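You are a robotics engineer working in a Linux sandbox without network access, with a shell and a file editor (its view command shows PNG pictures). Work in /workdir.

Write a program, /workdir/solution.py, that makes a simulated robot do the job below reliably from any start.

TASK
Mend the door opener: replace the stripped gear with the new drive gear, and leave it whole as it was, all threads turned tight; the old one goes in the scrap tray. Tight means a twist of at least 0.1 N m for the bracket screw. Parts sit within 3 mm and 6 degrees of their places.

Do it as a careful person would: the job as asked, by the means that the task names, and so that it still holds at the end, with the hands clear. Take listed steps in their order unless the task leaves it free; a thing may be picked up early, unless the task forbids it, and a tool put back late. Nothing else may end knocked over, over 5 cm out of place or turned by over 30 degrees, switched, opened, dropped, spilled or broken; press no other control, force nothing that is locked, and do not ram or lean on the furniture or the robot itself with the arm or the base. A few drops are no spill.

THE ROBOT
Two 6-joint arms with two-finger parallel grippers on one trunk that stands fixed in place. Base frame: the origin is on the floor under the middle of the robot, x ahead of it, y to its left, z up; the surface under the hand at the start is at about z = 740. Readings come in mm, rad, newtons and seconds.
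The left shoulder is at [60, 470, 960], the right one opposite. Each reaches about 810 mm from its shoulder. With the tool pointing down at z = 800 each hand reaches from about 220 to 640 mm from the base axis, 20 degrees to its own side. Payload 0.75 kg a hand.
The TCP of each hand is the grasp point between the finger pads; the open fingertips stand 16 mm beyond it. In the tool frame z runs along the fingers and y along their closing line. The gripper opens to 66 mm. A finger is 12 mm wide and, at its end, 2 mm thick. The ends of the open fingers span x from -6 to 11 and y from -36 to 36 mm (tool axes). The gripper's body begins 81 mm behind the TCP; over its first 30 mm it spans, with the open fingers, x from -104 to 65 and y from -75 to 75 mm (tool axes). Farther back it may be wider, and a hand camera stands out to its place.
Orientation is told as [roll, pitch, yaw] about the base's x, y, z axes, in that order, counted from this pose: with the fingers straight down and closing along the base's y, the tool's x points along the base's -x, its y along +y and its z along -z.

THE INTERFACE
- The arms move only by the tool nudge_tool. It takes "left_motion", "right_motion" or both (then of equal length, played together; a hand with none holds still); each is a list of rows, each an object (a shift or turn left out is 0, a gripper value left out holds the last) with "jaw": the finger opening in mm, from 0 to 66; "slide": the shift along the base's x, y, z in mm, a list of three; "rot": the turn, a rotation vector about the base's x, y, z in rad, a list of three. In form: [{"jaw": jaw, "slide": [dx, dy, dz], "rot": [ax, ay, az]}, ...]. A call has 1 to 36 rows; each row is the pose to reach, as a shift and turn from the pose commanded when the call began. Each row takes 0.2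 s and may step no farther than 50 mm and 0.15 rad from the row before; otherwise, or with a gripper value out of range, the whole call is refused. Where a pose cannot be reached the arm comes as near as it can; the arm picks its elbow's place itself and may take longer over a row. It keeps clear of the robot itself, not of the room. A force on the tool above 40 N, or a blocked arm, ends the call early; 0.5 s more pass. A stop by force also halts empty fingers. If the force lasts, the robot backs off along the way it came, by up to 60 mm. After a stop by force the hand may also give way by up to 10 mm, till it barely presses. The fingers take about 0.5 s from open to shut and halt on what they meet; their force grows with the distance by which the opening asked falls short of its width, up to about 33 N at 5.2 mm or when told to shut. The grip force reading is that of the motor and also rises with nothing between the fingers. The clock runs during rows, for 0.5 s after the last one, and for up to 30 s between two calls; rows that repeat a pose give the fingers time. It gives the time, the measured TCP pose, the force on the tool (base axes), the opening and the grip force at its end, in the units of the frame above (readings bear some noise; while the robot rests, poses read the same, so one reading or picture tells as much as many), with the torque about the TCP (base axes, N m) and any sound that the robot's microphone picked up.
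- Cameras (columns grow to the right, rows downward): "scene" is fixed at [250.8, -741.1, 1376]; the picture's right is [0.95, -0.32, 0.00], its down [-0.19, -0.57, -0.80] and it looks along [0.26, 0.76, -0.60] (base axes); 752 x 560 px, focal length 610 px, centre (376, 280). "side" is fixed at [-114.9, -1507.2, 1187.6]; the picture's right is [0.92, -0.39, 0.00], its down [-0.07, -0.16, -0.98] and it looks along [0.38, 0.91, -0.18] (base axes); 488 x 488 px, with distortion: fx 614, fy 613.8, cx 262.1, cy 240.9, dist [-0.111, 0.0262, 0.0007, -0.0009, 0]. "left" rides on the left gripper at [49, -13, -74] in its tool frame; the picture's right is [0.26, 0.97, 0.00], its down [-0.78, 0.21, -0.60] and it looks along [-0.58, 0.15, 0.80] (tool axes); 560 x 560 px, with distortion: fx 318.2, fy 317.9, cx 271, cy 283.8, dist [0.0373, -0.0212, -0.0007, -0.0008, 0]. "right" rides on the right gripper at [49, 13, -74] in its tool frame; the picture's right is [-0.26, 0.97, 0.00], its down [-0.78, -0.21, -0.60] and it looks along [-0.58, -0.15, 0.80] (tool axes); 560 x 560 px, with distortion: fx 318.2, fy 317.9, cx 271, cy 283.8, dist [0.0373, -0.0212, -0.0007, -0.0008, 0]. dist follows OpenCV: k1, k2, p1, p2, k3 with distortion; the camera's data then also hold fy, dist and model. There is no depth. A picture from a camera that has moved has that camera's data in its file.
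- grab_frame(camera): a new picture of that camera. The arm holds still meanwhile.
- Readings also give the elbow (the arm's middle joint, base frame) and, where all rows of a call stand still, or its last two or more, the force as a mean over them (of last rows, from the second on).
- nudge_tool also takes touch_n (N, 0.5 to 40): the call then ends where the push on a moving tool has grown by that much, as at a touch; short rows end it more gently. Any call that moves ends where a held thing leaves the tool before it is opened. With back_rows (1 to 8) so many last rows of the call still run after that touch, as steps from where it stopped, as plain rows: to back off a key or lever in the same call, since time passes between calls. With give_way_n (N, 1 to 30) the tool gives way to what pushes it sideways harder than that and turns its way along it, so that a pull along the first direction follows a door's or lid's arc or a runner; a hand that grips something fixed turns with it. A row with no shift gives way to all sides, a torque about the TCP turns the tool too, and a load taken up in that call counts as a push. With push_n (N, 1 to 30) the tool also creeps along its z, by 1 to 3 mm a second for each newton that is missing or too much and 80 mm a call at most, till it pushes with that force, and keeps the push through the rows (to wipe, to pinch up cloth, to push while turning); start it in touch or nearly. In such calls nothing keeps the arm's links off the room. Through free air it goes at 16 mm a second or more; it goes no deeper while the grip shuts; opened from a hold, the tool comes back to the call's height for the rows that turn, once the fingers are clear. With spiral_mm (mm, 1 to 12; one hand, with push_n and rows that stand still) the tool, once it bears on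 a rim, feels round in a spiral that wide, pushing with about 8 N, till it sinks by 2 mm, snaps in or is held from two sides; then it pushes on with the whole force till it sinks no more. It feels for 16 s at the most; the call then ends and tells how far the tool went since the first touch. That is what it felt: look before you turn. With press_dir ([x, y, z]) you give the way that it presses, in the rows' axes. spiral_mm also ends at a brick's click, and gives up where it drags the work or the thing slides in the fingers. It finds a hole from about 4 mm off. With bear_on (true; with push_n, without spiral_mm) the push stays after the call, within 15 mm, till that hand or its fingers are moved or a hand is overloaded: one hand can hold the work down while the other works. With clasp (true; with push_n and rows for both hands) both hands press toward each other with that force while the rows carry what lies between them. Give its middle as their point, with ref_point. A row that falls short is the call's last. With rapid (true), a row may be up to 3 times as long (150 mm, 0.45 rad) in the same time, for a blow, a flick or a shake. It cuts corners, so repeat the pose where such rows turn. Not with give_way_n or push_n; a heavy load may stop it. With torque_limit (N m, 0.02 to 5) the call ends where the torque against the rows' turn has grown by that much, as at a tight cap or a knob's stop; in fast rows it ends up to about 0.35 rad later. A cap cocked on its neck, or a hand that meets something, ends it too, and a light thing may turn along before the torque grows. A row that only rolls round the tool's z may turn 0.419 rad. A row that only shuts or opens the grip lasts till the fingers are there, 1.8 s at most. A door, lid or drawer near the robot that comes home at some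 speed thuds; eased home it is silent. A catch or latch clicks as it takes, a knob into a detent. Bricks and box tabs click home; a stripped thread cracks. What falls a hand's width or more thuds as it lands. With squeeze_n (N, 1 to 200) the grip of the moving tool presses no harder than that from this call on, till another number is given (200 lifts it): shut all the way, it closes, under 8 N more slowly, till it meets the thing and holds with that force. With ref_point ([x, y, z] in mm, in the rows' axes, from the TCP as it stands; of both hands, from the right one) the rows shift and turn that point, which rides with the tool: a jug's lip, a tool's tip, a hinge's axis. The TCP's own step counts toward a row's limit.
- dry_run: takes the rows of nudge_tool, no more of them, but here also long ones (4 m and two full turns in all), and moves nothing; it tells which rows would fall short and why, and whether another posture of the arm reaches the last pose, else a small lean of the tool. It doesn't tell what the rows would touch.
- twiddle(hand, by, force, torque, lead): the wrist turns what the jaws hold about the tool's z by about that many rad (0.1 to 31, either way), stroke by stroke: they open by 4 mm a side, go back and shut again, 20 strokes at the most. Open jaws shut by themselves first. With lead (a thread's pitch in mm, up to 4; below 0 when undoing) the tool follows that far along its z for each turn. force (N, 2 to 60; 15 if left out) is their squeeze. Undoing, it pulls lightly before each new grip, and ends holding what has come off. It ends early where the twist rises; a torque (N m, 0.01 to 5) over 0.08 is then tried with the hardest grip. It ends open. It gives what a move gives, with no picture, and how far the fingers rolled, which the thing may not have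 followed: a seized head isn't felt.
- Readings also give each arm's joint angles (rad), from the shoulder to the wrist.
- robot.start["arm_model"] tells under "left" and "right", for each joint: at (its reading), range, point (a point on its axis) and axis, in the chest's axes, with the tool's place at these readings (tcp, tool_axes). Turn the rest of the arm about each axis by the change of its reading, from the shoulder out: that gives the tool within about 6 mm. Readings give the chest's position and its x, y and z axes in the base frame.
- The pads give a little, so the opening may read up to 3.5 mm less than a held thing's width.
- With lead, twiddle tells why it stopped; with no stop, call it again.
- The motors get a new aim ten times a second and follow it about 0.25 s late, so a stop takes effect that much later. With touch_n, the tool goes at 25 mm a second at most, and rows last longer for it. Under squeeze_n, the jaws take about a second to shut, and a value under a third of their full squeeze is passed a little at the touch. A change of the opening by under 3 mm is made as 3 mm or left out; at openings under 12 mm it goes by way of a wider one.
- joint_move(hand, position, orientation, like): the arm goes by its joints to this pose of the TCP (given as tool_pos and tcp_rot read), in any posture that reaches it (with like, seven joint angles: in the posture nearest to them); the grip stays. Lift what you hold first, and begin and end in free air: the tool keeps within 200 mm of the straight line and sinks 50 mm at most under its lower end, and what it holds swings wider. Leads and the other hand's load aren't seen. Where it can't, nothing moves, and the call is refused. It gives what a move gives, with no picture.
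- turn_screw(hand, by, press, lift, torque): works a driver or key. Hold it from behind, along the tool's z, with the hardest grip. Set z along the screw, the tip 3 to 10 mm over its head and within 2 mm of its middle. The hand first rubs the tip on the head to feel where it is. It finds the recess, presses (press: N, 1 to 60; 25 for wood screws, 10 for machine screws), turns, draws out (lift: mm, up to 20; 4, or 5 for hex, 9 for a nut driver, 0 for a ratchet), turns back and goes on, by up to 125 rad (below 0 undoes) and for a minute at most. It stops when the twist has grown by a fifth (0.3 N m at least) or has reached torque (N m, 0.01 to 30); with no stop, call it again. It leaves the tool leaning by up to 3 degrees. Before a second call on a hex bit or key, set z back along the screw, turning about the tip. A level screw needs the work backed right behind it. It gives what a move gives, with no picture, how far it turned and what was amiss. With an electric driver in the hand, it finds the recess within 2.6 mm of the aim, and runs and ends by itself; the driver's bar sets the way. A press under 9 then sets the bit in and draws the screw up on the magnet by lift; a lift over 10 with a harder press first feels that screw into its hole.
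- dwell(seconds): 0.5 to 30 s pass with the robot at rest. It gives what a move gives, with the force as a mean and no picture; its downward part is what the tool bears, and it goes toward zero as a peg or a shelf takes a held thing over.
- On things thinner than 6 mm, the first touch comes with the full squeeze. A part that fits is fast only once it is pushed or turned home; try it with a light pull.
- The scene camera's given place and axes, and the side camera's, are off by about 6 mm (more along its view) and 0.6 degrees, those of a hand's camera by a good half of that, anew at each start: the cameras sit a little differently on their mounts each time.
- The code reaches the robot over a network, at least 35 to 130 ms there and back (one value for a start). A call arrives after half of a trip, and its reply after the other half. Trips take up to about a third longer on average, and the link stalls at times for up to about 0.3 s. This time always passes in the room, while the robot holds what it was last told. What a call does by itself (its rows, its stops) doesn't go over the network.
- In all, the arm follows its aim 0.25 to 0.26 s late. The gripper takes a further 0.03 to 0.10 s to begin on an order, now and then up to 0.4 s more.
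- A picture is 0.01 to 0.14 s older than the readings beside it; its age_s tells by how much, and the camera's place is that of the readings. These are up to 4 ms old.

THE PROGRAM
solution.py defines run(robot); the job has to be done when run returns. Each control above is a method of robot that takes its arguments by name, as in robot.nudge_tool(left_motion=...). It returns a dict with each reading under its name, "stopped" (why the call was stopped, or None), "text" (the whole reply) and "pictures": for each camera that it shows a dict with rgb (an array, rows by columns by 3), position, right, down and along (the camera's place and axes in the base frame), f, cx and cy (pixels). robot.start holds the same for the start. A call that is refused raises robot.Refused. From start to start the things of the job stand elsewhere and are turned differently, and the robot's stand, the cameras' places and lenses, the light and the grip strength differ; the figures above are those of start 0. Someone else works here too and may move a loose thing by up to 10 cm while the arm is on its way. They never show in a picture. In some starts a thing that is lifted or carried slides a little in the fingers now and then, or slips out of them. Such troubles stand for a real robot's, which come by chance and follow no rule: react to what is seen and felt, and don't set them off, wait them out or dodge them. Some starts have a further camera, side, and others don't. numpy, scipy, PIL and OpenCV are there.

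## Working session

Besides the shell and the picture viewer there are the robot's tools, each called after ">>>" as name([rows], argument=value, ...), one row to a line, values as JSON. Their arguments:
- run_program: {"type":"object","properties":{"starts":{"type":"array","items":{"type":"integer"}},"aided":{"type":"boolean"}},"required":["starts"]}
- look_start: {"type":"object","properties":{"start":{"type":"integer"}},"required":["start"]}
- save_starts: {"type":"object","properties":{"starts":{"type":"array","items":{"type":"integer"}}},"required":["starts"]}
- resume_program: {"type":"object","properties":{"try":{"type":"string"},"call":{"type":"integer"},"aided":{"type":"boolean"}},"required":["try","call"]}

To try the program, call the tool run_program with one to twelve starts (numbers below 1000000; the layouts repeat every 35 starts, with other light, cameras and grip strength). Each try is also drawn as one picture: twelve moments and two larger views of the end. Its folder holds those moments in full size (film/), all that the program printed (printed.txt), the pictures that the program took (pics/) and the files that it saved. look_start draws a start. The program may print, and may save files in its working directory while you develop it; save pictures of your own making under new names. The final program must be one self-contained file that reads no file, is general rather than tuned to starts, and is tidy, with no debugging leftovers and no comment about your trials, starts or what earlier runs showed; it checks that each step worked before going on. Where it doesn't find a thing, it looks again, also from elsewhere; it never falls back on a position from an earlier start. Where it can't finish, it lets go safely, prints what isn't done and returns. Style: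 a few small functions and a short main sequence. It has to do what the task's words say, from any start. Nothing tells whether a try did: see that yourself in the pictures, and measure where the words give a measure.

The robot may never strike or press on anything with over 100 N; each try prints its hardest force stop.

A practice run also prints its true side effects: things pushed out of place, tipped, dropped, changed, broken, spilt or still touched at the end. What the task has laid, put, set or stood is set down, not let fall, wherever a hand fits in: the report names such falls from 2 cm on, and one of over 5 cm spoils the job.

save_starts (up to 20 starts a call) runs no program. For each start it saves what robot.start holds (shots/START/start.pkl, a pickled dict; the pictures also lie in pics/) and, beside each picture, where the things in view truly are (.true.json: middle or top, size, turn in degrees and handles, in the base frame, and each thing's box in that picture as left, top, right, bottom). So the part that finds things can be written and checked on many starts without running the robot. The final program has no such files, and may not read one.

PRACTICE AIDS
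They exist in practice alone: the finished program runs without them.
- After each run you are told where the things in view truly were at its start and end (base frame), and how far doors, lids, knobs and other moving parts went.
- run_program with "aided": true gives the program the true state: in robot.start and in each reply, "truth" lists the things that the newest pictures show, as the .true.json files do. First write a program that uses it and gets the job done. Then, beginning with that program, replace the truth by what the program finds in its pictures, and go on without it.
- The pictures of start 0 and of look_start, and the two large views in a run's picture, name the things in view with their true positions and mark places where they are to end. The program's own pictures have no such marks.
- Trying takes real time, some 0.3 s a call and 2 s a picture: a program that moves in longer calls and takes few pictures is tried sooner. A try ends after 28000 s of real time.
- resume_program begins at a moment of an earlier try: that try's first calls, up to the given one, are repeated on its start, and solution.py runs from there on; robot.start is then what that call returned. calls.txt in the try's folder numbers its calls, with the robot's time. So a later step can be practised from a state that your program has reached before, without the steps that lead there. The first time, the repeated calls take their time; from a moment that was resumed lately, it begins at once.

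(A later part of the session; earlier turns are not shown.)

View /workdir/dev/a.png

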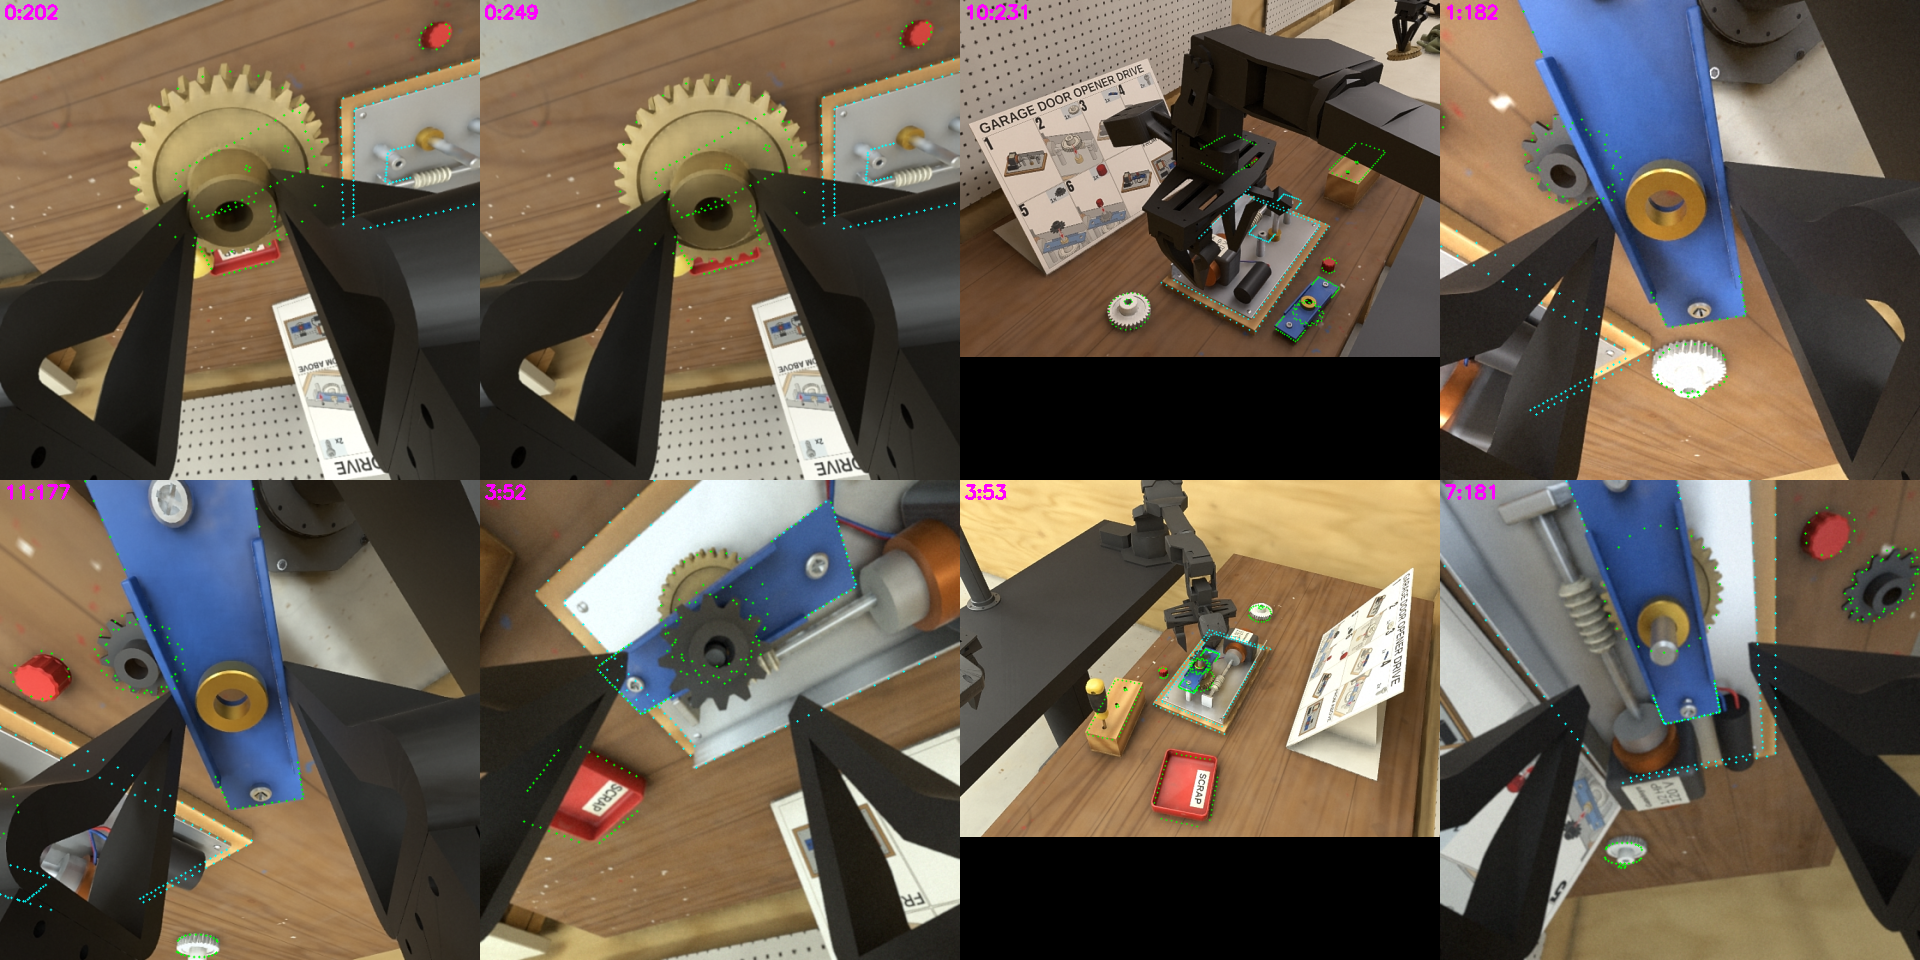

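```bash
cd /workdir/dev; wc -l p/*; cat p/a_vision.py p/b_things.py
```

```text
  295 p/a_vision.py
   89 p/b_things.py
  314 p/c_arm.py
  116 p/d_bench.py
   75 p/e_move.py
  126 p/f_carry.py
   62 p/g_screws.py
  150 p/h_driver.py
   95 p/harness.py
   50 p/y_main.py
 1372 total
"""Replace the stripped drive gear of the door opener.

Lengths are in mm, angles in rad, poses are 4 x 4 matrices in the base frame.
"""
import copy
import itertools

import cv2
import numpy as np
from numpy.linalg import inv, norm
from scipy.spatial.transform import Rotation

TABLE = 740
UP = np.array([0., 0, 1])
DOWN = np.diag([-1., 1., -1.])


class Failed(Exception):
    """A step did not work."""


class Missed(Failed):
    """An attempt went wrong in a way that another one may mend."""


# ---------------------------------------------------------------- poses

def turn(v):
    return Rotation.from_rotvec(v).as_matrix()


def turn_of(R):
    return Rotation.from_matrix(R).as_rotvec()


def pose(p=(0, 0, 0), R=np.eye(3)):
    T = np.eye(4)
    T[:3, :3], T[:3, 3] = R, p
    return T


def apply(T, P):
    return np.asarray(P, float) @ T[:3, :3].T + T[:3, 3]


def gap_to(A, B):
    """The shift and turn that take pose A to pose B."""
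    return np.r_[B[:3, 3] - A[:3, 3], turn_of(B[:3, :3] @ A[:3, :3].T)]


def moved(T, d):
    return pose(T[:3, 3] + d[:3], turn(d[3:]) @ T[:3, :3])


def raised(T, dz):
    return pose(UP * dz) @ T


def heading(v):
    return np.arctan2(v[1], v[0])


def lean(T):
    return np.arccos(min(abs(T[2, 2]), 1))


def level(p, yaw=0.):
    return pose(p, turn(UP * yaw))


def flat(T):
    return level(T[:3, 3], heading(T[:, 0]))


def pointing(yaw, tilt=0.):
    """Axes of a hand that points down, tilted toward the heading yaw."""
    return turn(UP * yaw) @ turn([0, -tilt, 0]) @ DOWN


def first(option):
    return option[0]


def spread(*sigma):
    return np.diag(np.square(np.array(sigma, float)))


# ---------------------------------------------------------------- pictures

MAP = np.stack(np.meshgrid(np.arange(150, 800, 2.), np.arange(-700, 700, 2.)), -1)


class View:
    """A picture (red, green, blue, and how far it is from dark grey) with the pose of its camera."""

    def __init__(self, picture, T=None):
        rgb = np.asarray(picture['rgb'], np.float32)
        self.rgb = np.dstack([rgb, 1.5 * rgb.max(2) - rgb.min(2)])
        self.img = cv2.GaussianBlur(self.rgb, (0, 0), .8)
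        self.f = np.array([picture['f'], picture.get('fy', picture['f'])])
        self.c = np.array([picture['cx'], picture['cy']]) - .5
        self.dist = np.array(picture.get('dist', np.zeros(5)), float)
        axes = turn(turn_of(np.array([picture['right'], picture['down'], picture['along']]).T))
        self.T = pose(picture['position'], axes) if T is None else T
        self.hidden = np.zeros(self.rgb.shape[:2], np.uint8)

    def coarser(self, p, grain):
        """This view with pixels of at least grain mm at the point p."""
        size = min(round(len(self.rgb) * norm(p - self.T[:3, 3]) / self.f[0] / grain), len(self.rgb))
        view, k = copy.copy(self), size / len(self.rgb)
        view.rgb, view.hidden = (cv2.resize(a, None, fx=k, fy=k, interpolation=cv2.INTER_AREA)
                                 for a in (self.rgb, self.hidden))
        view.img, view.f, view.c = cv2.GaussianBlur(view.rgb, (0, 0), 1.), self.f * k, (self.c + .5) * k - .5
        return view

    def project(self, P):
        q = (P - self.T[:3, 3]) @ self.T[:3, :3]
        x, y = np.moveaxis(q[..., :2] / np.maximum(q[..., 2:], 1.), -1, 0)
        k1, k2, p1, p2, _ = self.dist
        r = np.minimum(x * x + y * y, 2.)
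        g = 1 + k1 * r + k2 * r * r
        return self.c + self.f * np.stack([x * g + 2 * p1 * x * y + p2 * (r + 2 * x * x),
                                           y * g + 2 * p2 * x * y + p1 * (r + 2 * y * y)], -1)

    def ray(self, u):
        K = np.array([[self.f[0], 0, self.c[0]], [0, self.f[1], self.c[1]], [0, 0, 1]])
        d = self.T[:3, :3] @ np.r_[cv2.undistortPoints(np.array([[u]], float), K, self.dist).ravel(), 1]
        return d / norm(d)

    def colour(self, u):
        m = np.asarray(u, np.float32)
        return cv2.remap(self.img, m[..., 0], m[..., 1], cv2.INTER_LINEAR, borderMode=cv2.BORDER_REPLICATE)

    def shows(self, u):
        h, w = self.hidden.shape
        x, y = np.clip(u[..., 0], 0, w - 1).astype(int), np.clip(u[..., 1], 0, h - 1).astype(int)
        return (x > 2) & (x < w - 3) & (y > 2) & (y < h - 3) & (self.hidden[y, x] == 0)

    def without(self, P):
        """This view with all that lies behind the points P left out."""
        view, hull = copy.copy(self), cv2.convexHull(np.clip(self.project(P), -3000, 3000).astype(np.int32))
        view.hidden = cv2.polylines(cv2.fillConvexPoly(self.hidden.copy(), hull, 1), [hull], True, 1, 9)
        return view

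    def plan(self, z):
        """Red, green and blue on the map's cells at the height z; zero where nothing is seen."""
        u = self.project(np.dstack([MAP, np.full(MAP.shape[:2], z)]))
        return np.moveaxis(self.colour(u)[..., :3] * self.shows(u)[..., None], -1, 0)

    def patches(self, colour, z, size, bridge=6):
        """Level poses of the patches of a colour that measure about size at the height z."""
        mask = cv2.morphologyEx(colour(*self.plan(z)).astype(np.uint8), cv2.MORPH_OPEN, np.ones((3, 3)))
        mask = cv2.morphologyEx(mask, cv2.MORPH_CLOSE, np.ones((bridge // 2, bridge // 2)))
        for contour in cv2.findContours(mask, cv2.RETR_EXTERNAL, cv2.CHAIN_APPROX_SIMPLE)[0]:
            middle, sides, angle = cv2.minAreaRect(MAP[contour[:, 0, 1], contour[:, 0, 0]].astype(np.float32))
            ratio = np.sort(sides) / np.sort(size)
            if ratio.min() > .55 and ratio.max() < 1.9:
                yield level([*middle, z], np.radians(angle + 90 * (sides[0] > sides[1])))


def red(r, g, b):
    return r > 2.1 * g + 5


def blue(r, g, b):
    return b > 1.25 * r + 8


def yellow(r, g, b):
    return (g > .76 * r) & (b < .55 * g) & (r > 80)


def brown(r, g, b):
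    return (r > 1.15 * g) & (r < 1.9 * g) & (g > 1.1 * b) & (r > 35)


def white(r, g, b):
    return (b > .55 * r) & (b > 1.7 * np.median(b[brown(r, g, b)]))


def grey(r, g, b):
    return (r < 1.25 * b) & (b < 1.25 * r) & ~white(r, g, b)


# ---------------------------------------------------------------- outlines
# One row for each sample of an edge: point, tangent, outward direction, the colour that the inside
# has more of, and the height of the wall below the edge.

BLUE, RED, WOOD, PALE = np.array([[-1, 0, 1, 0], [1, -1, 0, 0], [.8, .4, -.7, 0], [.7, .5, -.4, 0]])
WHITE, LIGHT, DARK = np.array([[0, .3, .7, 0], [.33, .33, .33, 0], [0, 0, 0, -1]])


def line(a, b, out, cue, wall=0., step=5.):
    a, b = np.array(a, float), np.array(b, float)
    n = max(2, int(norm(b - a) / step))
    return np.hstack([a + np.outer((np.arange(n) + .5) / n, b - a),
                      np.tile(np.r_[(b - a) / norm(b - a), out, cue, wall], (n, 1))])


def ring(r, z, cue, wall=0., n=24, at=(0, 0)):
    a = np.arange(n) * 2 * np.pi / n
    out = np.stack([np.cos(a), np.sin(a), 0 * a], 1)
    return np.hstack([out * r + [*at, z], np.cross(UP, out), out, np.tile(np.r_[cue, wall], (n, 1))])


def turned(*profile):
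    """Points on a round body, from pairs of radius and height."""
    return np.vstack([ring(r, z, LIGHT, n=12)[:, :3] for r, z in profile])


def oblong(x, y, z, cue, wall=0., corner=0., step=5.):
    return np.vstack([line((s * x, corner - y, z), (s * x, y - corner, z), (s, 0, 0), cue, wall, step) for s in (-1, 1)]
                     + [line((corner - x, s * y, z), (x - corner, s * y, z), (0, s, 0), cue, wall, step) for s in (-1, 1)])


def toothed(root, tip, count, z, cue, wall):
    a = (np.arange(count)[:, None] + [-.375, -.15, .15, .375]).ravel() * 2 * np.pi / count
    P = np.c_[np.c_[np.cos(a), np.sin(a)] * np.tile([root, tip, tip, root], count)[:, None], np.full(len(a), z)]
    return np.vstack([line(p, q, np.cross(q - p, UP) / norm(q - p), cue, wall) for p, q in zip(P, np.roll(P, -1, 0))])


def placed(E, T):
    return np.hstack([apply(T, E[:, :3]), E[:, 3:6] @ T[:3, :3].T, E[:, 6:9] @ T[:3, :3].T, E[:, 9:]])


def lay(view, E, T):
    """The points of the outline E that bound it in this view, their pixels and outward normals."""
    P = E[:, :3].copy()
    P[:, 2] -= E[:, 13] * (np.sum((apply(inv(T), view.T[:3, 3]) - P) * E[:, 6:9], 1) > 0)
    u, along, out = (view.project(apply(T, P + d)) for d in (0, E[:, 3:6] * .1, E[:, 6:9] * .1))
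    n = (along - u)[:, ::-1] * [1, -1]
    return P, u, n * (np.sign(np.sum(n * (out - u), 1)) / (norm(n, axis=1) + 1e-9))[:, None]


def match(view, E, u, n, reach, least):
    """How far along its normal each sample meets a fitting edge, and how clear that is."""
    d = np.arange(-reach - 2, reach + 2.01, .5)
    probe = u[:, None] + d[:, None] * n[:, None]
    side = (n[:, ::-1] * [1, -1])[:, None]
    c = sum(np.einsum('ndk,nk->nd', view.colour(probe + k * side), E[:, 9:13]) for k in (-1.5, 0, 1.5)) / 3
    s = (c[:, :-6] - c[:, 6:]) * view.shows(probe[:, 3:-3])
    a, b, c, d = s[:, :-2], s[:, 1:-1], s[:, 2:], d[4:-4]
    peak = (b >= a) & (b >= c) & (a > 0) & (c > 0) & (b > least)
    best = np.arange(len(s)), np.argmax(peak * b * np.exp(-.35 * (d / reach) ** 2), 1)
    a, b, c = a[best], b[best], c[best]
    return d[best[1]] + .25 * (a - c) / np.minimum(a - 2 * b + c, -1e-6), peak[best] * np.minimum(b / (3 * least), 1)


def fit(view, E, expected, pivot, doubt, guess=None, reaches=(10, 7, 5, 3, 2, 2), least=7):
    """Fit an outline's pose to a view. Gives the pose, the share that matches, and the doubt left."""
    T = expected if guess is None else guess
    local, prior = apply(inv(expected), pivot), inv(doubt)
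    for reach in reaches:
        P, u, n = lay(view, E, T)
        seen = view.shows(u)
        if seen.sum() < max(6, .15 * len(E)):
            return expected, 0., doubt
        P, u, n = P[seen], u[seen], n[seen]
        off, w = match(view, E[seen], u, n, reach, least)
        goal = u + off[:, None] * n
        for scale in (reach / 2, reach / 3, reach / 4):
            X, c = apply(T, P), apply(T, local)
            u = view.project(X)
            r = np.sum((goal - u) * n, 1)
            g = np.stack([np.sum((view.project(X + e * .1) - u) * n, 1) * 10 for e in np.eye(3)], 1)
            J, W = np.hstack([g, np.cross(X - c, g)]), .5 * w / (1 + (r / max(scale, .6)) ** 2) ** 2
            H = J.T @ (J * W[:, None]) + prior
            d = np.linalg.solve(H, J.T @ (W * r) - prior @ np.r_[c - pivot, gap_to(expected, T)[3:]])
            T = pose(c + d[:3], turn(d[3:])) @ pose(-c) @ T
    return T, np.average((w > 0) & (abs(r) < 1.2), weights=1 / (((n @ n.T) ** 8).sum(1) + 10)), inv(H)


def sweep(view, E, T, span, step=3, count=3):
    """The likeliest poses among those that T gives when it is swung about the camera."""
    _, u, n = lay(view, E, T)
    seen = view.shows(u)
    if seen.sum() < 6:
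        return [T]
    g = np.arange(-span, span + 1, step)
    shifts = np.stack(np.meshgrid(g, g), -1).reshape(-1, 1, 2)
    at = u + shifts
    s = np.einsum('snk,nk->sn', view.colour(at - 4 * n) - view.colour(at + 4 * n), E[:, 9:13])
    score = (np.clip(s, -15, 40) * view.shows(at) / (((n @ n.T) ** 8 * seen).sum(1) + 10)).sum(1)
    middle, eye, poses = u[seen].mean(0), view.T[:3, 3], []
    for _ in range(count):
        best = shifts[np.argmax(score), 0]
        score[norm(shifts[:, 0] - best, axis=1) < 9] = -np.inf
        poses.append(pose(eye, turn(np.cross(view.ray(middle), view.ray(middle + best)))) @ pose(-eye) @ T)
    return poses


def best_fit(fits):
    return max(fits, key=lambda f: f[1], default=(None, 0.))


# ---------------------------------------------------------------- the things
# Each frame has its origin in the middle of the thing's underside; the opener's lies under its shaft.

PLATE = np.vstack([
    line((-60.3, -90, 18), (-60.3, 200, 18), (-1, 0, 0), BLUE, 2),
    line((-60, -90.1, 18), (105, -90.1, 18), (0, -1, 0), BLUE, 2, 4),
    line((-60, 200.9, 18), (105, 200.9, 18), (0, 1, 0), BLUE, 2, 4),
    line((105.1, -90, 48.7), (105.1, 120, 48.7), (1, 0, 0), BLUE),
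    line((-75.5, -105, 13), (-75.5, 216, 13), (-1, 0, 0), WOOD, 0, 6),
    line((-75, -105.4, 13), (119, -105.4, 13), (0, -1, 0), WOOD, 0, 6),
    line((-75, 216.3, 13), (119, 216.3, 13), (0, 1, 0), WOOD, 0, 6)])
BRACKET = oblong(20, 72, 3.5, BLUE, 3.5, step=2)
BRACKET = BRACKET[abs(BRACKET[:, 1]) > 43]
POSTS = np.vstack([ring(3, 71, -LIGHT, n=12, at=(0, y)) for y in (-58, 58)])
SCREWS = {'left': (0, 58, 77.5), 'right': (0, -58, 77.5)}
HEAD = ring(5.4, 0, -BLUE, n=16)
FITTINGS = np.vstack([ring(13, 85, -BLUE), *(placed(HEAD, pose(p)) for p in SCREWS.values())])
HOLE = ring(4.5, 0, -LIGHT, n=16)
PINCH = np.array([2., 0, 10])
HOLSTER = pose((0, -60, 5))


class Thing:
    """What a thing looks like, how it is held, and where it is."""
    grain, bridge, turns, phases, sure, shown, play = .1, 6, 2, (0,), .6, .5, .14
    T, held, misses = None, None, 0

    def __init__(self, name, size, edges, colour, mark, **more):
        self.name, self.edges, self.colour, self.mark = name, edges, colour, np.array(mark)
        x, y, z = np.array(size) / [2, 2, 1]
        self.patch, self.height, self.boxes, self.round = size[:2], z, [(-x, -y, 0, x, y, z)], x == y
        self.hull = turned((x, 0), (x, z / 2), (x / 2, z)) if self.round else list(itertools.product((-x, x), (-y, y), (0, z)))
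        self.bulk = np.array([(a * x, b * y, 0) for a in (-1, 0, 1) for b in (-1, -.5, 0, .5, 1)
                              if not self.round or a * a + b * b < 1.3])
        self.__dict__.update(more)

    def fit(self, view, T, shift, tilt, reaches=(10, 7, 5, 3, 2, 2), axes=np.eye(3), height=0):
        """The pose near T that fits best, and how well. Shift and tilt are the doubts along and about the axes."""
        view, axes = view.coarser(T[:3, 3], self.grain), np.kron(np.eye(2), axes)
        doubt = axes @ spread(*shift, *tilt, .1) @ axes.T
        found, good, _ = best_fit(fit(view, self.edges, T @ level((0, 0, 0), phase), apply(T, UP * height), doubt,
                                      reaches=reaches) for phase in self.phases)
        if self.round:
            found = found @ level((0, 0, 0), -heading((inv(T) @ found)[:, 0]))
        return found, good * min(1, view.shows(lay(view, self.edges, found)[1]).mean() / self.shown)

    def guesses(self, view, z):
        """Poses at the height z that the patches of the thing's colour suggest."""
        for patch in view.patches(self.colour, z + self.mark[2], self.patch, self.bridge):
            for yaw in np.linspace(0, 2 * np.pi, 1 if self.round else self.turns, endpoint=False):
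                T = patch @ level((0, 0, 0), yaw) @ pose(-self.mark)
                yield T if self.round else level(sweep(view, self.edges, T, 21, count=1)[0][:3, 3], heading(T[:, 0]))

    def search(self, view, z=TABLE, near=None, radius=np.inf):
        """The best fit of the thing, upright at the height z."""
        guesses = [T for T in self.guesses(view, z) if near is None or norm((T - near)[:2, 3]) < radius]
        if near is not None:
            guesses = [T for T in guesses if self.round or T[:2, 0] @ near[:2, 0] > 0] + [near]
        return best_fit(self.fit(view, T, (20, 20, 6), (.02, .02)) for T in guesses)

    def grips(self):
        """Poses of the hand in the frame of the thing: tilted more and more about the closing line."""
        ways = [(0, 1)] if self.round else [(side * np.pi / 2, sign) for side in (-1, 1) for sign in (-1, 1)]
        return [pose(UP * self.pinch, pointing(yaw, sign * tilt)) @ pose(-PINCH)
                for yaw, sign in ways for tilt in np.arange(0, .6 if self.round else .36, .07)]


def make_things():
    gear = dict(mark=(0, 0, 12), grain=1.5, seat=34, pinch=22, width=28.4)
    holes = [ring(3.2, 70, -LIGHT, n=8, at=(0, y)) for y in (5, 55)]
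    return dict(
        opener=Thing('opener', (40, 144, 0), np.vstack([PLATE, placed(BRACKET, pose(UP * 72))]), blue, (0, 0, 77),
                     bridge=70, sure=.5,
                     boxes=[(-76, -106, 0, 119, 217, 20), (98, -90, 0, 108, 200, 50), (0, 85, 0, 90, 200, 92),
                            (-55, 95, 0, -5, 195, 55), (-22, -72, 0, 22, 72, 82), (-25, -25, 0, 25, 25, 119)]),
        cap=Thing('shaft cap', (25, 25, 17), ring(11.45, 17, RED, 17), red, (0, 0, 12),
                  grain=.5, seat=102, pinch=11, width=22.4),
        sprocket=Thing('sprocket', (48, 48, 17), toothed(20, 25.7, 12, 4, DARK, 4), grey, (0, 0, 3),
                       grain=.6, phases=(0, .13, .26, .39), seat=85, pinch=14, width=22.4),
        bracket=Thing('bracket', (40, 144, 14), BRACKET, blue, (0, 0, 5), 
                      grain=.4, bridge=30, play=.02, seat=72, pinch=7, width=39.8),
        old=Thing('stripped gear', (71, 71, 30), ring(34, 13, WOOD, 13, 48), yellow, **gear),
        new=Thing('new gear', (71, 71, 30), np.vstack([ring(34, 13, WHITE, 13, 48), ring(6.3, 30, -LIGHT, n=12)]), white,
                  **gear),
        tray=Thing('scrap tray', (110, 130, 28), oblong(55, 65, 28, RED, 28, 14), red, (0, 0, 20), grain=1.5, turns=1),
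        block=Thing('screwdriver block', (70, 162, 70), np.vstack([oblong(35, 81, 70, PALE, 0, 3), *holes]), yellow,
                    (0, -60, 197), patch=(34, 34), turns=24, grain=1, sure=.7, shown=.9),
        driver=Thing('screwdriver', (44, 44, 207), None, yellow, (0, 0, 195), width=24, play=.1,
                     bulk=np.outer(np.arange(0, 200, 20), UP), hull=turned((10, 97), (16, 110), (16, 135))))
```

```bash
cd /workdir/dev; cat p/c_arm.py p/d_bench.py
```

```text
# ---------------------------------------------------------------- the arms

FINGERS = np.array([(2, 28, 8, 9), (2, -28, 8, 9), (2, 0, 8, 9), (0, 38, -30, 22), (0, -38, -30, 22)], float)
BODY = np.array([(0, 50, -85, 28), (0, -50, -85, 28), (47, 0, -84, 25), (-80, 0, -105, 28), (-45, 0, -110, 28),
                 (0, 0, -135, 45), (0, 0, -195, 42)], float)


def finger_outline(gap):
    parts = []
    for s in (-1, 1):
        near, far = np.array([8.9, s * (gap / 2 + 1.3), 16]), np.array([-1.2, s * gap / 2, 16])
        back, flank = np.array([-14.7, s * 4.1, -40]), np.array([4., s * 9.05, -20])
        parts += [line(far + [1, 0, 0], far + [9, 0, 0], (0, -s, 0), -LIGHT, 0, .5),
                  line(far + .05 * back, far + .9 * back, (0, -s, 0), -LIGHT, 0, 2.5),
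                  line(near + .1 * flank, near + .8 * flank, (1, 0, .5), -LIGHT, 0, 1.6)]
    return np.vstack(parts)


def finger_bulk(gap, side):
    corners = np.array([(-1.2, 0, 16), (8.9, 0, 16), (8.9, 1.5, 16), (-27, 7, -55), (17, 7, -55), (18, 24, -30),
                        (-20, 40, -45)])
    return (corners + [0, gap / 2, 0]) * [1, side, 1]


class Arm:
    """An arm's model, that model's errors as learnt from pictures, and the arm's moves."""
    JOINTS = [0, 1, 3, 4, 5, 6]
    FRICTION = np.array([.003, .015, .003, .002, .002, .002])
    REACH, LOWEST = 592, 1.2

    def __init__(self, bench, name):
        self.bench, self.name, self.side = bench, name, 1 if name == 'left' else -1
        model, chest = bench.now['arm_model'][name], np.array(bench.now['chest position'])
        self.zero, axes, points = (np.array(model[key])[self.JOINTS] for key in ('at', 'axis', 'point'))
        self.axes, self.points = axes / norm(axes, axis=1)[:, None], points + chest
        self.rest = pose(model['tcp'] + chest, turn(turn_of(np.transpose(model['tool_axes']))))
        self.shoulder = self.points[1]
        self.mount = inv(self.reading()) @ View(bench.now['pictures'][name]).T
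        self.bias, self.doubt = np.zeros(9), spread(.02, .04, .04, .06, .05, .02, 10, 10, 4)
        self.sag, self.seen_at = np.array([0, .018, .006, 0, 0, 0]), self.joints()
        self.aim, self.load = None, None
        self.home = pose((300, 400 * self.side, 1060), pointing(0))

    def get(self, key):
        return np.array(self.bench.now[f'{self.name}_{key}'])

    def joints(self):
        return self.get('joint angles')[self.JOINTS]

    def wrist(self):
        return self.joints()[5] * np.sign(self.axes[5] @ self.rest[:3, 2])

    def reading(self):
        return pose(self.get('tool_pos'), Rotation.from_euler('xyz', self.get('tcp_rot')).as_matrix() @ DOWN)

    def forward(self, q):
        """The model's tool pose and Jacobian at the joint angles q."""
        T, axes, points = np.eye(4), [], []
        for axis, point, R in zip(self.axes, self.points, turn(self.axes * (q - self.zero)[:, None])):
            axes.append(T[:3, :3] @ axis)
            points.append(apply(T, point))
            T = T @ pose(point - R @ point, R)
        T = T @ self.rest
        return T, np.vstack([np.cross(axes, T[:3, 3] - points).T, np.transpose(axes)])

    def reading_at(self, q):
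        return self.forward(q)[0] @ inv(self.forward(self.joints())[0]) @ self.reading()

    @staticmethod
    def without(J, joint, gap):
        """The turns of the other joints that close the gap; the tool's lean gives way."""
        weight = np.array([1, 1, 1, 30, 30, 30.])
        return np.linalg.lstsq(np.delete(J, joint, 1) * weight[:, None], gap * weight, rcond=None)[0]

    def joints_at(self, reading, q):
        T = reading @ inv(self.reading()) @ self.forward(self.joints())[0]
        for _ in range(60):
            now, J = self.forward(q)
            d = np.linalg.solve(J, gap_to(now, T))
            if q[2] + d[2] < .1:
                d = np.insert(self.without(J, 2, gap_to(now, T) - J[:, 2] * (.1 - q[2])), 2, .1 - q[2])
            q = q + d / max(1., abs(d).max() / .3)
            if abs(d).max() < 1e-5:
                break
        return q

    def true(self, q=None):
        """Where the tool really is at the joint readings q."""
        return pose(self.bias[6:]) @ self.reading_at((self.joints() if q is None else q) + self.bias[:6])

    def solve(self, T, q, shoulder=None):
        """Joint readings near q for the true pose T, if need be with the shoulder's angle given."""
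        q = self.joints_at(pose(-self.bias[6:]) @ T, q + self.bias[:6]) - self.bias[:6]
        if shoulder is not None or q[1] > self.LOWEST:
            q[1] = shoulder or self.LOWEST
            for _ in range(4):
                q += np.insert(self.without(self.forward(q + self.bias[:6])[1], 1, gap_to(self.true(q), T)), 1, 0)
        return q

    # seeing

    def calibrate(self):
        """Correct the camera's mount from the outline of the fingers."""
        view, E = View(self.bench.picture(self.name), self.mount), finger_outline(self.get('finger_gap'))
        T, good, _ = best_fit(fit(view, E, np.eye(4), PINCH, spread(5, 5, 5, .005, .005, .005),
                                  pose(apply(T, PINCH) - PINCH), least=4) for T in sweep(view, E, np.eye(4), 40, 2))
        say('calibrate', self.name, T[:3, 3], good)  #D
        if good > .85:
            self.mount = inv(T) @ self.mount
        return good > .85

    def view(self):
        """A new picture. Where it shows the opener, that corrects the arm's model."""
        view, opener = View(self.bench.picture(self.name), self.true() @ self.mount), self.bench.opener
        for side in (-1, 1):
            view = view.without(apply(self.true(), finger_bulk(self.get('finger_gap'), side)))
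        clear = view.without(apply(self.true() @ self.load.held, self.load.hull)) if self.load else view
        view.located = opener.T is not None and self.locate(clear, self.bench.landmarks(), opener.T)
        view.T = self.true() @ self.mount
        self.bench.note(self, view)  #D
        return view

    def locate(self, view, E, where):
        q, tool = self.joints(), self.true()
        drift = .0005 + abs(q - self.seen_at)[[0, 1, 2, 2, 2, 5]] * [.012, .012, .012, .012, .012, .0024]
        doubt = self.doubt + spread(*drift, .2, .2, .2)
        H = np.hstack([self.forward(q + self.bias[:6])[1], np.eye(6)[:, :3]])
        S = H @ doubt @ H.T + spread(.1, .1, .1, .001, .001, .001)
        guesses = sweep(view, E, where, 60, 3, 4) if np.trace(S[:3, :3]) > 16 else []
        T, good, left = best_fit(fit(view, E, where, tool[:3, 3], S, guess) for guess in guesses + [where])
        target, gain = where @ inv(T) @ tool, doubt @ H.T @ inv(S)
        say('  locate', self.name, gap_to(tool, target)[:3], np.degrees(gap_to(tool, target)[3:]), good, np.sqrt(np.diag(left))[:3])  #D
        if good < .45:
            return False
        for _ in range(3):
            self.bias = self.bias + gain @ gap_to(self.true(), target)
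        self.doubt, self.seen_at = doubt - gain @ (S - left) @ gain.T, q
        return True

    # planning

    def stretch(self, T):
        """From the shoulder to the wrist."""
        return T[:3, 3] - 200 * T[:3, 2] - self.shoulder

    def twist(self, T):
        """The hand's yaw, counted from the arm's own heading."""
        return heading(turn(-UP * heading(self.stretch(T))) @ np.cross(T[:3, 1], UP))

    def between(self, A, B, shares):
        """Poses on the straight way from A to B, turning the way that the wrist can."""
        yaw = UP * (self.twist(B) - self.twist(A) + heading(self.stretch(B)) - heading(self.stretch(A)))
        rest = turn_of(turn(-yaw) @ B[:3, :3] @ A[:3, :3].T)
        return [pose(A[:3, 3] * (1 - s) + B[:3, 3] * s, turn(yaw * s) @ turn(rest * s) @ A[:3, :3]) for s in shares]

    def within_reach(self, T, spare=12):
        v = self.stretch(T)
        excess = 1 - np.sqrt((self.REACH - spare) ** 2 - v[2] ** 2) / norm(v[:2])
        return pose(-max(excess, 0) * v * [1, 1, 0]) @ T

    def clearance(self, T, whole=True):
        """How far the forearm and the hand stay from all things; if whole, also the fingers and their load."""
        v = self.stretch(T)
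        rise = UP - v * v[2] / (v @ v)
        elbow = v / 2 + rise / norm(rise) * np.sqrt(max(303 ** 2 - v @ v / 4, 0))
        balls = np.vstack([BODY, FINGERS]) if whole else BODY
        if whole and self.load:
            balls = np.vstack([balls, np.pad(apply(self.load.held, self.load.bulk), ((0, 0), (0, 1)))])
        P = np.vstack([apply(T, balls[:, :3]), self.shoulder + np.linspace(v, elbow, 7)])
        return (self.bench.distance(P, self.load) - np.r_[balls[:, 3], np.full(7, 32)]).min()

    def room(self, T, whole=True):
        return min(self.clearance(T, whole), 3 * (self.REACH - norm(self.stretch(T))))

    def over(self, T, least=30):
        """The lowest pose above T from which the hand can move sideways."""
        return next((raised(T, h) for h in range(least, 220, 5) if self.clearance(raised(T, h)) > 10), raised(T, least))

    def route(self, A, B):
        """The lowest clear way from A to B."""
        best, enough = (-np.inf, None), min(self.room(A) - 1, self.room(B) - 1, 15)
        for z in range(TABLE + 40, 1120, 30):
            stops = [A, *(self.within_reach(raised(T, z - T[2, 3])) for T in (A, B) if T[2, 3] < z), B]
            room = min(self.room(T) for P, Q in zip(stops, stops[1:])
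                       for T in self.between(P, Q, np.linspace(0, 1, 3 + int(norm(gap_to(P, Q)[:3]) / 20))))
            best = max(best, (room, stops), key=first)
            if room >= enough:
                break
        say('  route', self.name, [T[:3, 3].round() for T in best[1]], 'room', best[0], enough)  #D
        return best[1][1:]

    # moving

    def sync(self):
        """Command the pose that the arm is in, so that the commanded pose is known."""
        self.aim = self.reading_at(self.joints() - self.sag)
        self.bench.call('joint_move', hand=self.name, position=self.aim[:3, 3].tolist(),
                        orientation=Rotation.from_matrix(self.aim[:3, :3] @ DOWN).as_euler('xyz').tolist(),
                        like=np.insert(self.joints(), 2, 0).tolist())

    def send(self, steps, jaw=None, **options):
        """Play shifts and turns from the commanded pose. Tells whether they ran to their end."""
        grip = {} if jaw is None else {'jaw': jaw}
        rows = [dict(slide=d[:3].tolist(), rot=d[3:].tolist(), **grip) for d in steps]
        reply = self.bench.call('nudge_tool', **{self.name + '_motion': rows}, **options)
        stopped = reply['stopped'] or 'out of reach' in reply['text']
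        self.aim = moved(self.aim, steps[-1])
        if stopped:
            say('STOPPED', stopped, self.true()[:3, 3], self.get('finger_gap'))  #D
            self.sync()
        return not stopped

    def go(self, T, step=25., stiff=False, free=True):
        """Move straight to the true pose T, leading each joint by its sag and friction."""
        start, now = self.joints(), self.true()
        half = self.between(now, T, [.5])[0]
        n = int(max(1, np.ceil(norm(gap_to(now, T)[:3]) / step), np.ceil(norm(gap_to(now, half)[3:]) / .055)))
        shares = np.r_[.5, 1:n, n - .3, n - .08, n] / n if n > 1 else [1]
        aims, q, way = [], start, np.zeros(6)
        for P in self.between(now, T, shares):
            last, q = q, self.solve(P, q, start[1] if stiff else None)
            way = np.clip(way + (q - last) / .004, -1, 1)
            aims.append(self.reading_at(q - self.sag + self.FRICTION * way))
        if not self.follow(aims + aims[-1:]):
            return False
        if free:
            off = self.joints() - self.joints_at(self.aim, self.joints())
            slid = (abs(way) == 1) & ((self.joints() - start) * way > .005)
            seen = np.where(slid, off + self.FRICTION * way, np.clip(self.sag, off - self.FRICTION, off + self.FRICTION))
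            self.sag = self.sag + .3 * (seen - self.sag)
        return True

    def follow(self, aims):
        d = gap_to(self.aim, aims[0])
        n = int(max(norm(d[:3]) / 45, norm(d[3:]) / .14)) + 1
        aims = [moved(self.aim, d * k / n) for k in range(1, n)] + aims
        return all(self.send([gap_to(self.aim, A) for A in aims[k:k + 24]]) for k in range(0, len(aims), 24))

    def settle(self, T, tolerance=1., tries=3):
        for _ in range(tries):
            d = gap_to(self.true(), T)
            if norm(d[:3] * [1, 1, .6]) > tolerance or norm(d[3:]) > .025:
                self.go(T, stiff=abs(self.solve(T, self.joints())[1] - self.joints()[1]) < .015)

    def travel(self, T):
        """Go to T round all that is known to stand in the way. The other arm makes room first."""
        for arm in self.bench.arms:
            if arm is not self and arm.true()[1, 3] * arm.side < 350:
                arm.travel_alone(arm.home)
        self.bench.working = self
        self.travel_alone(T)

    def travel_alone(self, T):
        for stop in self.route(self.true(), T):
            if not self.go(stop, 25 if self.load else 35):
                raise Missed(f'the {self.name} arm was stopped on its way')

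    def roll(self, angle, wait=0, **options):
        n = int(np.ceil(abs(angle) / .4)) or 1
        return self.send([np.r_[0, 0, 0, self.aim[:3, 2] * angle * k / n] for k in [0] * wait + [*range(1, n + 1)]],
                         **options)

    def jaw(self, gap, rows=2, **options):
        return self.send([np.zeros(6)] * rows, gap, **options)

    def holds(self):
        return abs(self.get('finger_gap') - self.load.width) < 3.2

    def check_grip(self):
        if not self.holds():
            raise Missed(f'the {self.load.name} is not in the hand')

    def land(self, point, goal, clear, depth):
        """Sink by the shoulder alone while the wrist steers a point of the hand over the goal.

        The point stays clear above the goal until it is centred; then it is led to that depth below it.
        """
        for left in range(20, -1, -1):
            q, tool, step = self.joints(), self.true(), np.zeros(6)
            J, miss = self.forward(q + self.bias[:6])[1], goal - apply(tool, point)
            J = J[:3] + np.cross(J[3:].T, tool[:3, :3] @ point).T
            say('    land', -miss)  #D
            centred = bool(not left or norm(miss[:2]) < .5 and -miss[2] < clear + 1.5)
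            step[1] = (miss[2] - depth if centred else np.clip(miss[2] + clear, -4, 0)) / J[2, 1]
            step[3:5] = np.linalg.solve(J[:2, 3:5], miss[:2] - J[:2, 1] * step[1] if centred else .8 * miss[:2])
            aim = self.joints_at(self.aim, q)
            self.follow([self.reading_at(aim + step * share) for share in (.25, .5, .75) * centred + (1, 1, 1)])
            self.check_grip()
            if centred:
                say('    landed', apply(self.true(), point) - goal, self.get('ft_force'), 20 - left)  #D
                return

    def lower(self, T):
        """Go down to T in short steps, and rock the load where it binds."""
        rock, height = 2, (self.true() - T)[2, 3]
        while height > 4.5 and rock < 6 and self.holds():
            self.go(raised(T, max(height - 15, -3)), 5, free=False)
            say('   lower', gap_to(T, self.true())[:3], self.get('ft_force'))  #D
            if (self.true() - T)[2, 3] > max(height - 4, 4.5):
                rock, y = rock + .7, self.true()[:3, 1]
                self.send([np.r_[rock * (np.cross(y, UP) * np.sin(a) + .4 * y * np.sin(2 * a)),
                                 self.load.play * (UP * np.sin(2 * a) + .3 * y * np.sin(3 * a))]
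                           for a in np.linspace(0, 2 * np.pi, 17)[1:]])
                say('    rock', gap_to(T, self.true())[:3], self.get('ft_force'))  #D
            height = (self.true() - T)[2, 3]
        self.check_grip()

    def press(self, way, force, depth):
        """Push along way in small steps until the tool bears that force or has been led that deep."""
        for _ in range(int(depth / 3)):
            if -self.get('ft_force') @ way > force:
                break
            self.send([np.r_[way * 3, 0, 0, 0]])
        return -self.get('ft_force') @ way > force
# ---------------------------------------------------------------- the bench

PLATFORM = 180, 838


class Bench:
    """The robot, the things before it, and the bare table as far as it has been seen."""

    def __init__(self, robot):
        self.robot, self.now, self.things = robot, robot.start, make_things()
        self.__dict__.update(self.things)
        self.left, self.right = self.arms = Arm(self, 'left'), Arm(self, 'right')
        self.working, self.table = self.right, np.zeros(MAP.shape[:2], bool)

    def call(self, name, **arguments):
        reply = getattr(self.robot, name)(**arguments)
        if 'left_tool_pos' in reply:
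            self.now = reply
        return reply

    def picture(self, camera):
        return self.call('grab_frame', camera=camera)['pictures'][camera]

    def distance(self, P, *ignored):
        """How far the points P are from the nearest thing, or from the robot's own platform."""
        least = norm(np.maximum(P[:, ::2] - PLATFORM, 0), axis=1)
        for thing in self.things.values():
            if thing.T is not None and thing not in ignored:
                p = ((P - thing.T[:3, 3]) @ thing.T[:3, :3])[:, None]
                low, high = np.hsplit(np.array(thing.boxes), 2)
                d = np.maximum(low - p, p - high)
                least = np.minimum(least, (norm(np.maximum(d, 0), axis=2) + np.minimum(d.max(2), 0)).min(1))
        return least

    def nearest(self, T):
        return min(self.arms, key=lambda arm: norm(T[:3, 3] - arm.shoulder))

    def holder(self):
        return next((arm for arm in self.arms if arm.load), None)

    def on_shaft(self, T):
        return norm((T - self.opener.T)[:2, 3]) < 8 and T[2, 3] > TABLE + 25

    def seat(self, part):
        return raised(self.opener.T, part.seat)

    def landmarks(self):
        """The opener's outline: with the bracket while that is on, and its fittings while the screwdriver is out."""
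        if any(arm.load is self.driver for arm in self.arms):
            return np.vstack([self.opener.edges, FITTINGS])
        return self.opener.edges if self.bracket.T is not None and self.on_shaft(self.bracket.T) else np.vstack([PLATE, POSTS])

    def scene(self):
        view = View(self.picture('scene'))
        self.note(None, view)  #D
        return view

    def lookouts(self, thing):
        """Pictures from ever more places, those nearest to the thing's last place first."""
        yield self.scene()
        places = [(arm, pose((330, y * arm.side, 1050), pointing(0, tilt)))
                  for y in (130, 400, 260) for arm in self.arms for tilt in (0, .45)]
        if thing.T is not None:
            places.sort(key=lambda place: abs(place[1][1, 3] - thing.T[1, 3]))
        for arm, T in places:
            arm.travel(T)
            yield arm.view()
            yield self.scene()

    def find(self, thing, views=()):
        """Find a thing that stands on the table, in these views or else in new ones."""
        for view in itertools.chain(views, self.lookouts(thing)):
            self.map_table(view)
            T, good = thing.search(view)
            say('find', thing.name, None if T is None else T[:3, 3], good)  #D
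            if good > thing.sure:
                thing.T = raised(flat(T), TABLE - T[2, 3])
                return
        raise Failed(f'the {thing.name} was not found')

    def map_table(self, view):
        self.table |= cv2.morphologyEx(brown(*view.plan(TABLE)).astype(np.uint8), cv2.MORPH_CLOSE, np.ones((7, 7))) > 0


def orient(bench, arm):
    """Fit an arm's model to the opener from high above it. Gives that view."""
    arm.doubt = arm.doubt + spread(*[.005] * 6, 2, 2, 2)
    for shift in ((-50, 0, 290), (-90, 40, 290), (-30, -40, 290), (-70, 0, 290)):
        arm.travel(arm.within_reach(pose(apply(bench.opener.T, shift) + [0, 30 * arm.side, 0], pointing(0))))
        view = arm.view()
        if view.located:
            return view
    raise Failed(f'the {arm.name} hand does not see the opener')


def survey(bench):
    """Find all things, and fit each arm's model to the opener."""
    views = [View(bench.now['pictures']['scene'])]
    for arm in bench.arms:
        arm.sync()
        arm.go(pose([*arm.true()[:2, 3], arm.home[2, 3]], pointing(0)), 35)
        for shift in ((0, 0, 0), (80, 0, 0), (40, 70, 0), (40, -70, 0)):
            arm.go(pose(shift) @ arm.home, 35)
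            if arm.calibrate():
                break
    views.append(bench.scene())
    bench.find(bench.opener, views)
    for part in (bench.cap, bench.sprocket, bench.bracket, bench.old):
        part.T = bench.seat(part)
    for arm in bench.arms:
        views.insert(0, orient(bench, arm))
    for view in views:
        bench.map_table(view)
    for thing in (bench.block, bench.tray, bench.new):
        bench.find(thing, views)
    bench.driver.T = bench.block.T @ HOLSTER
```

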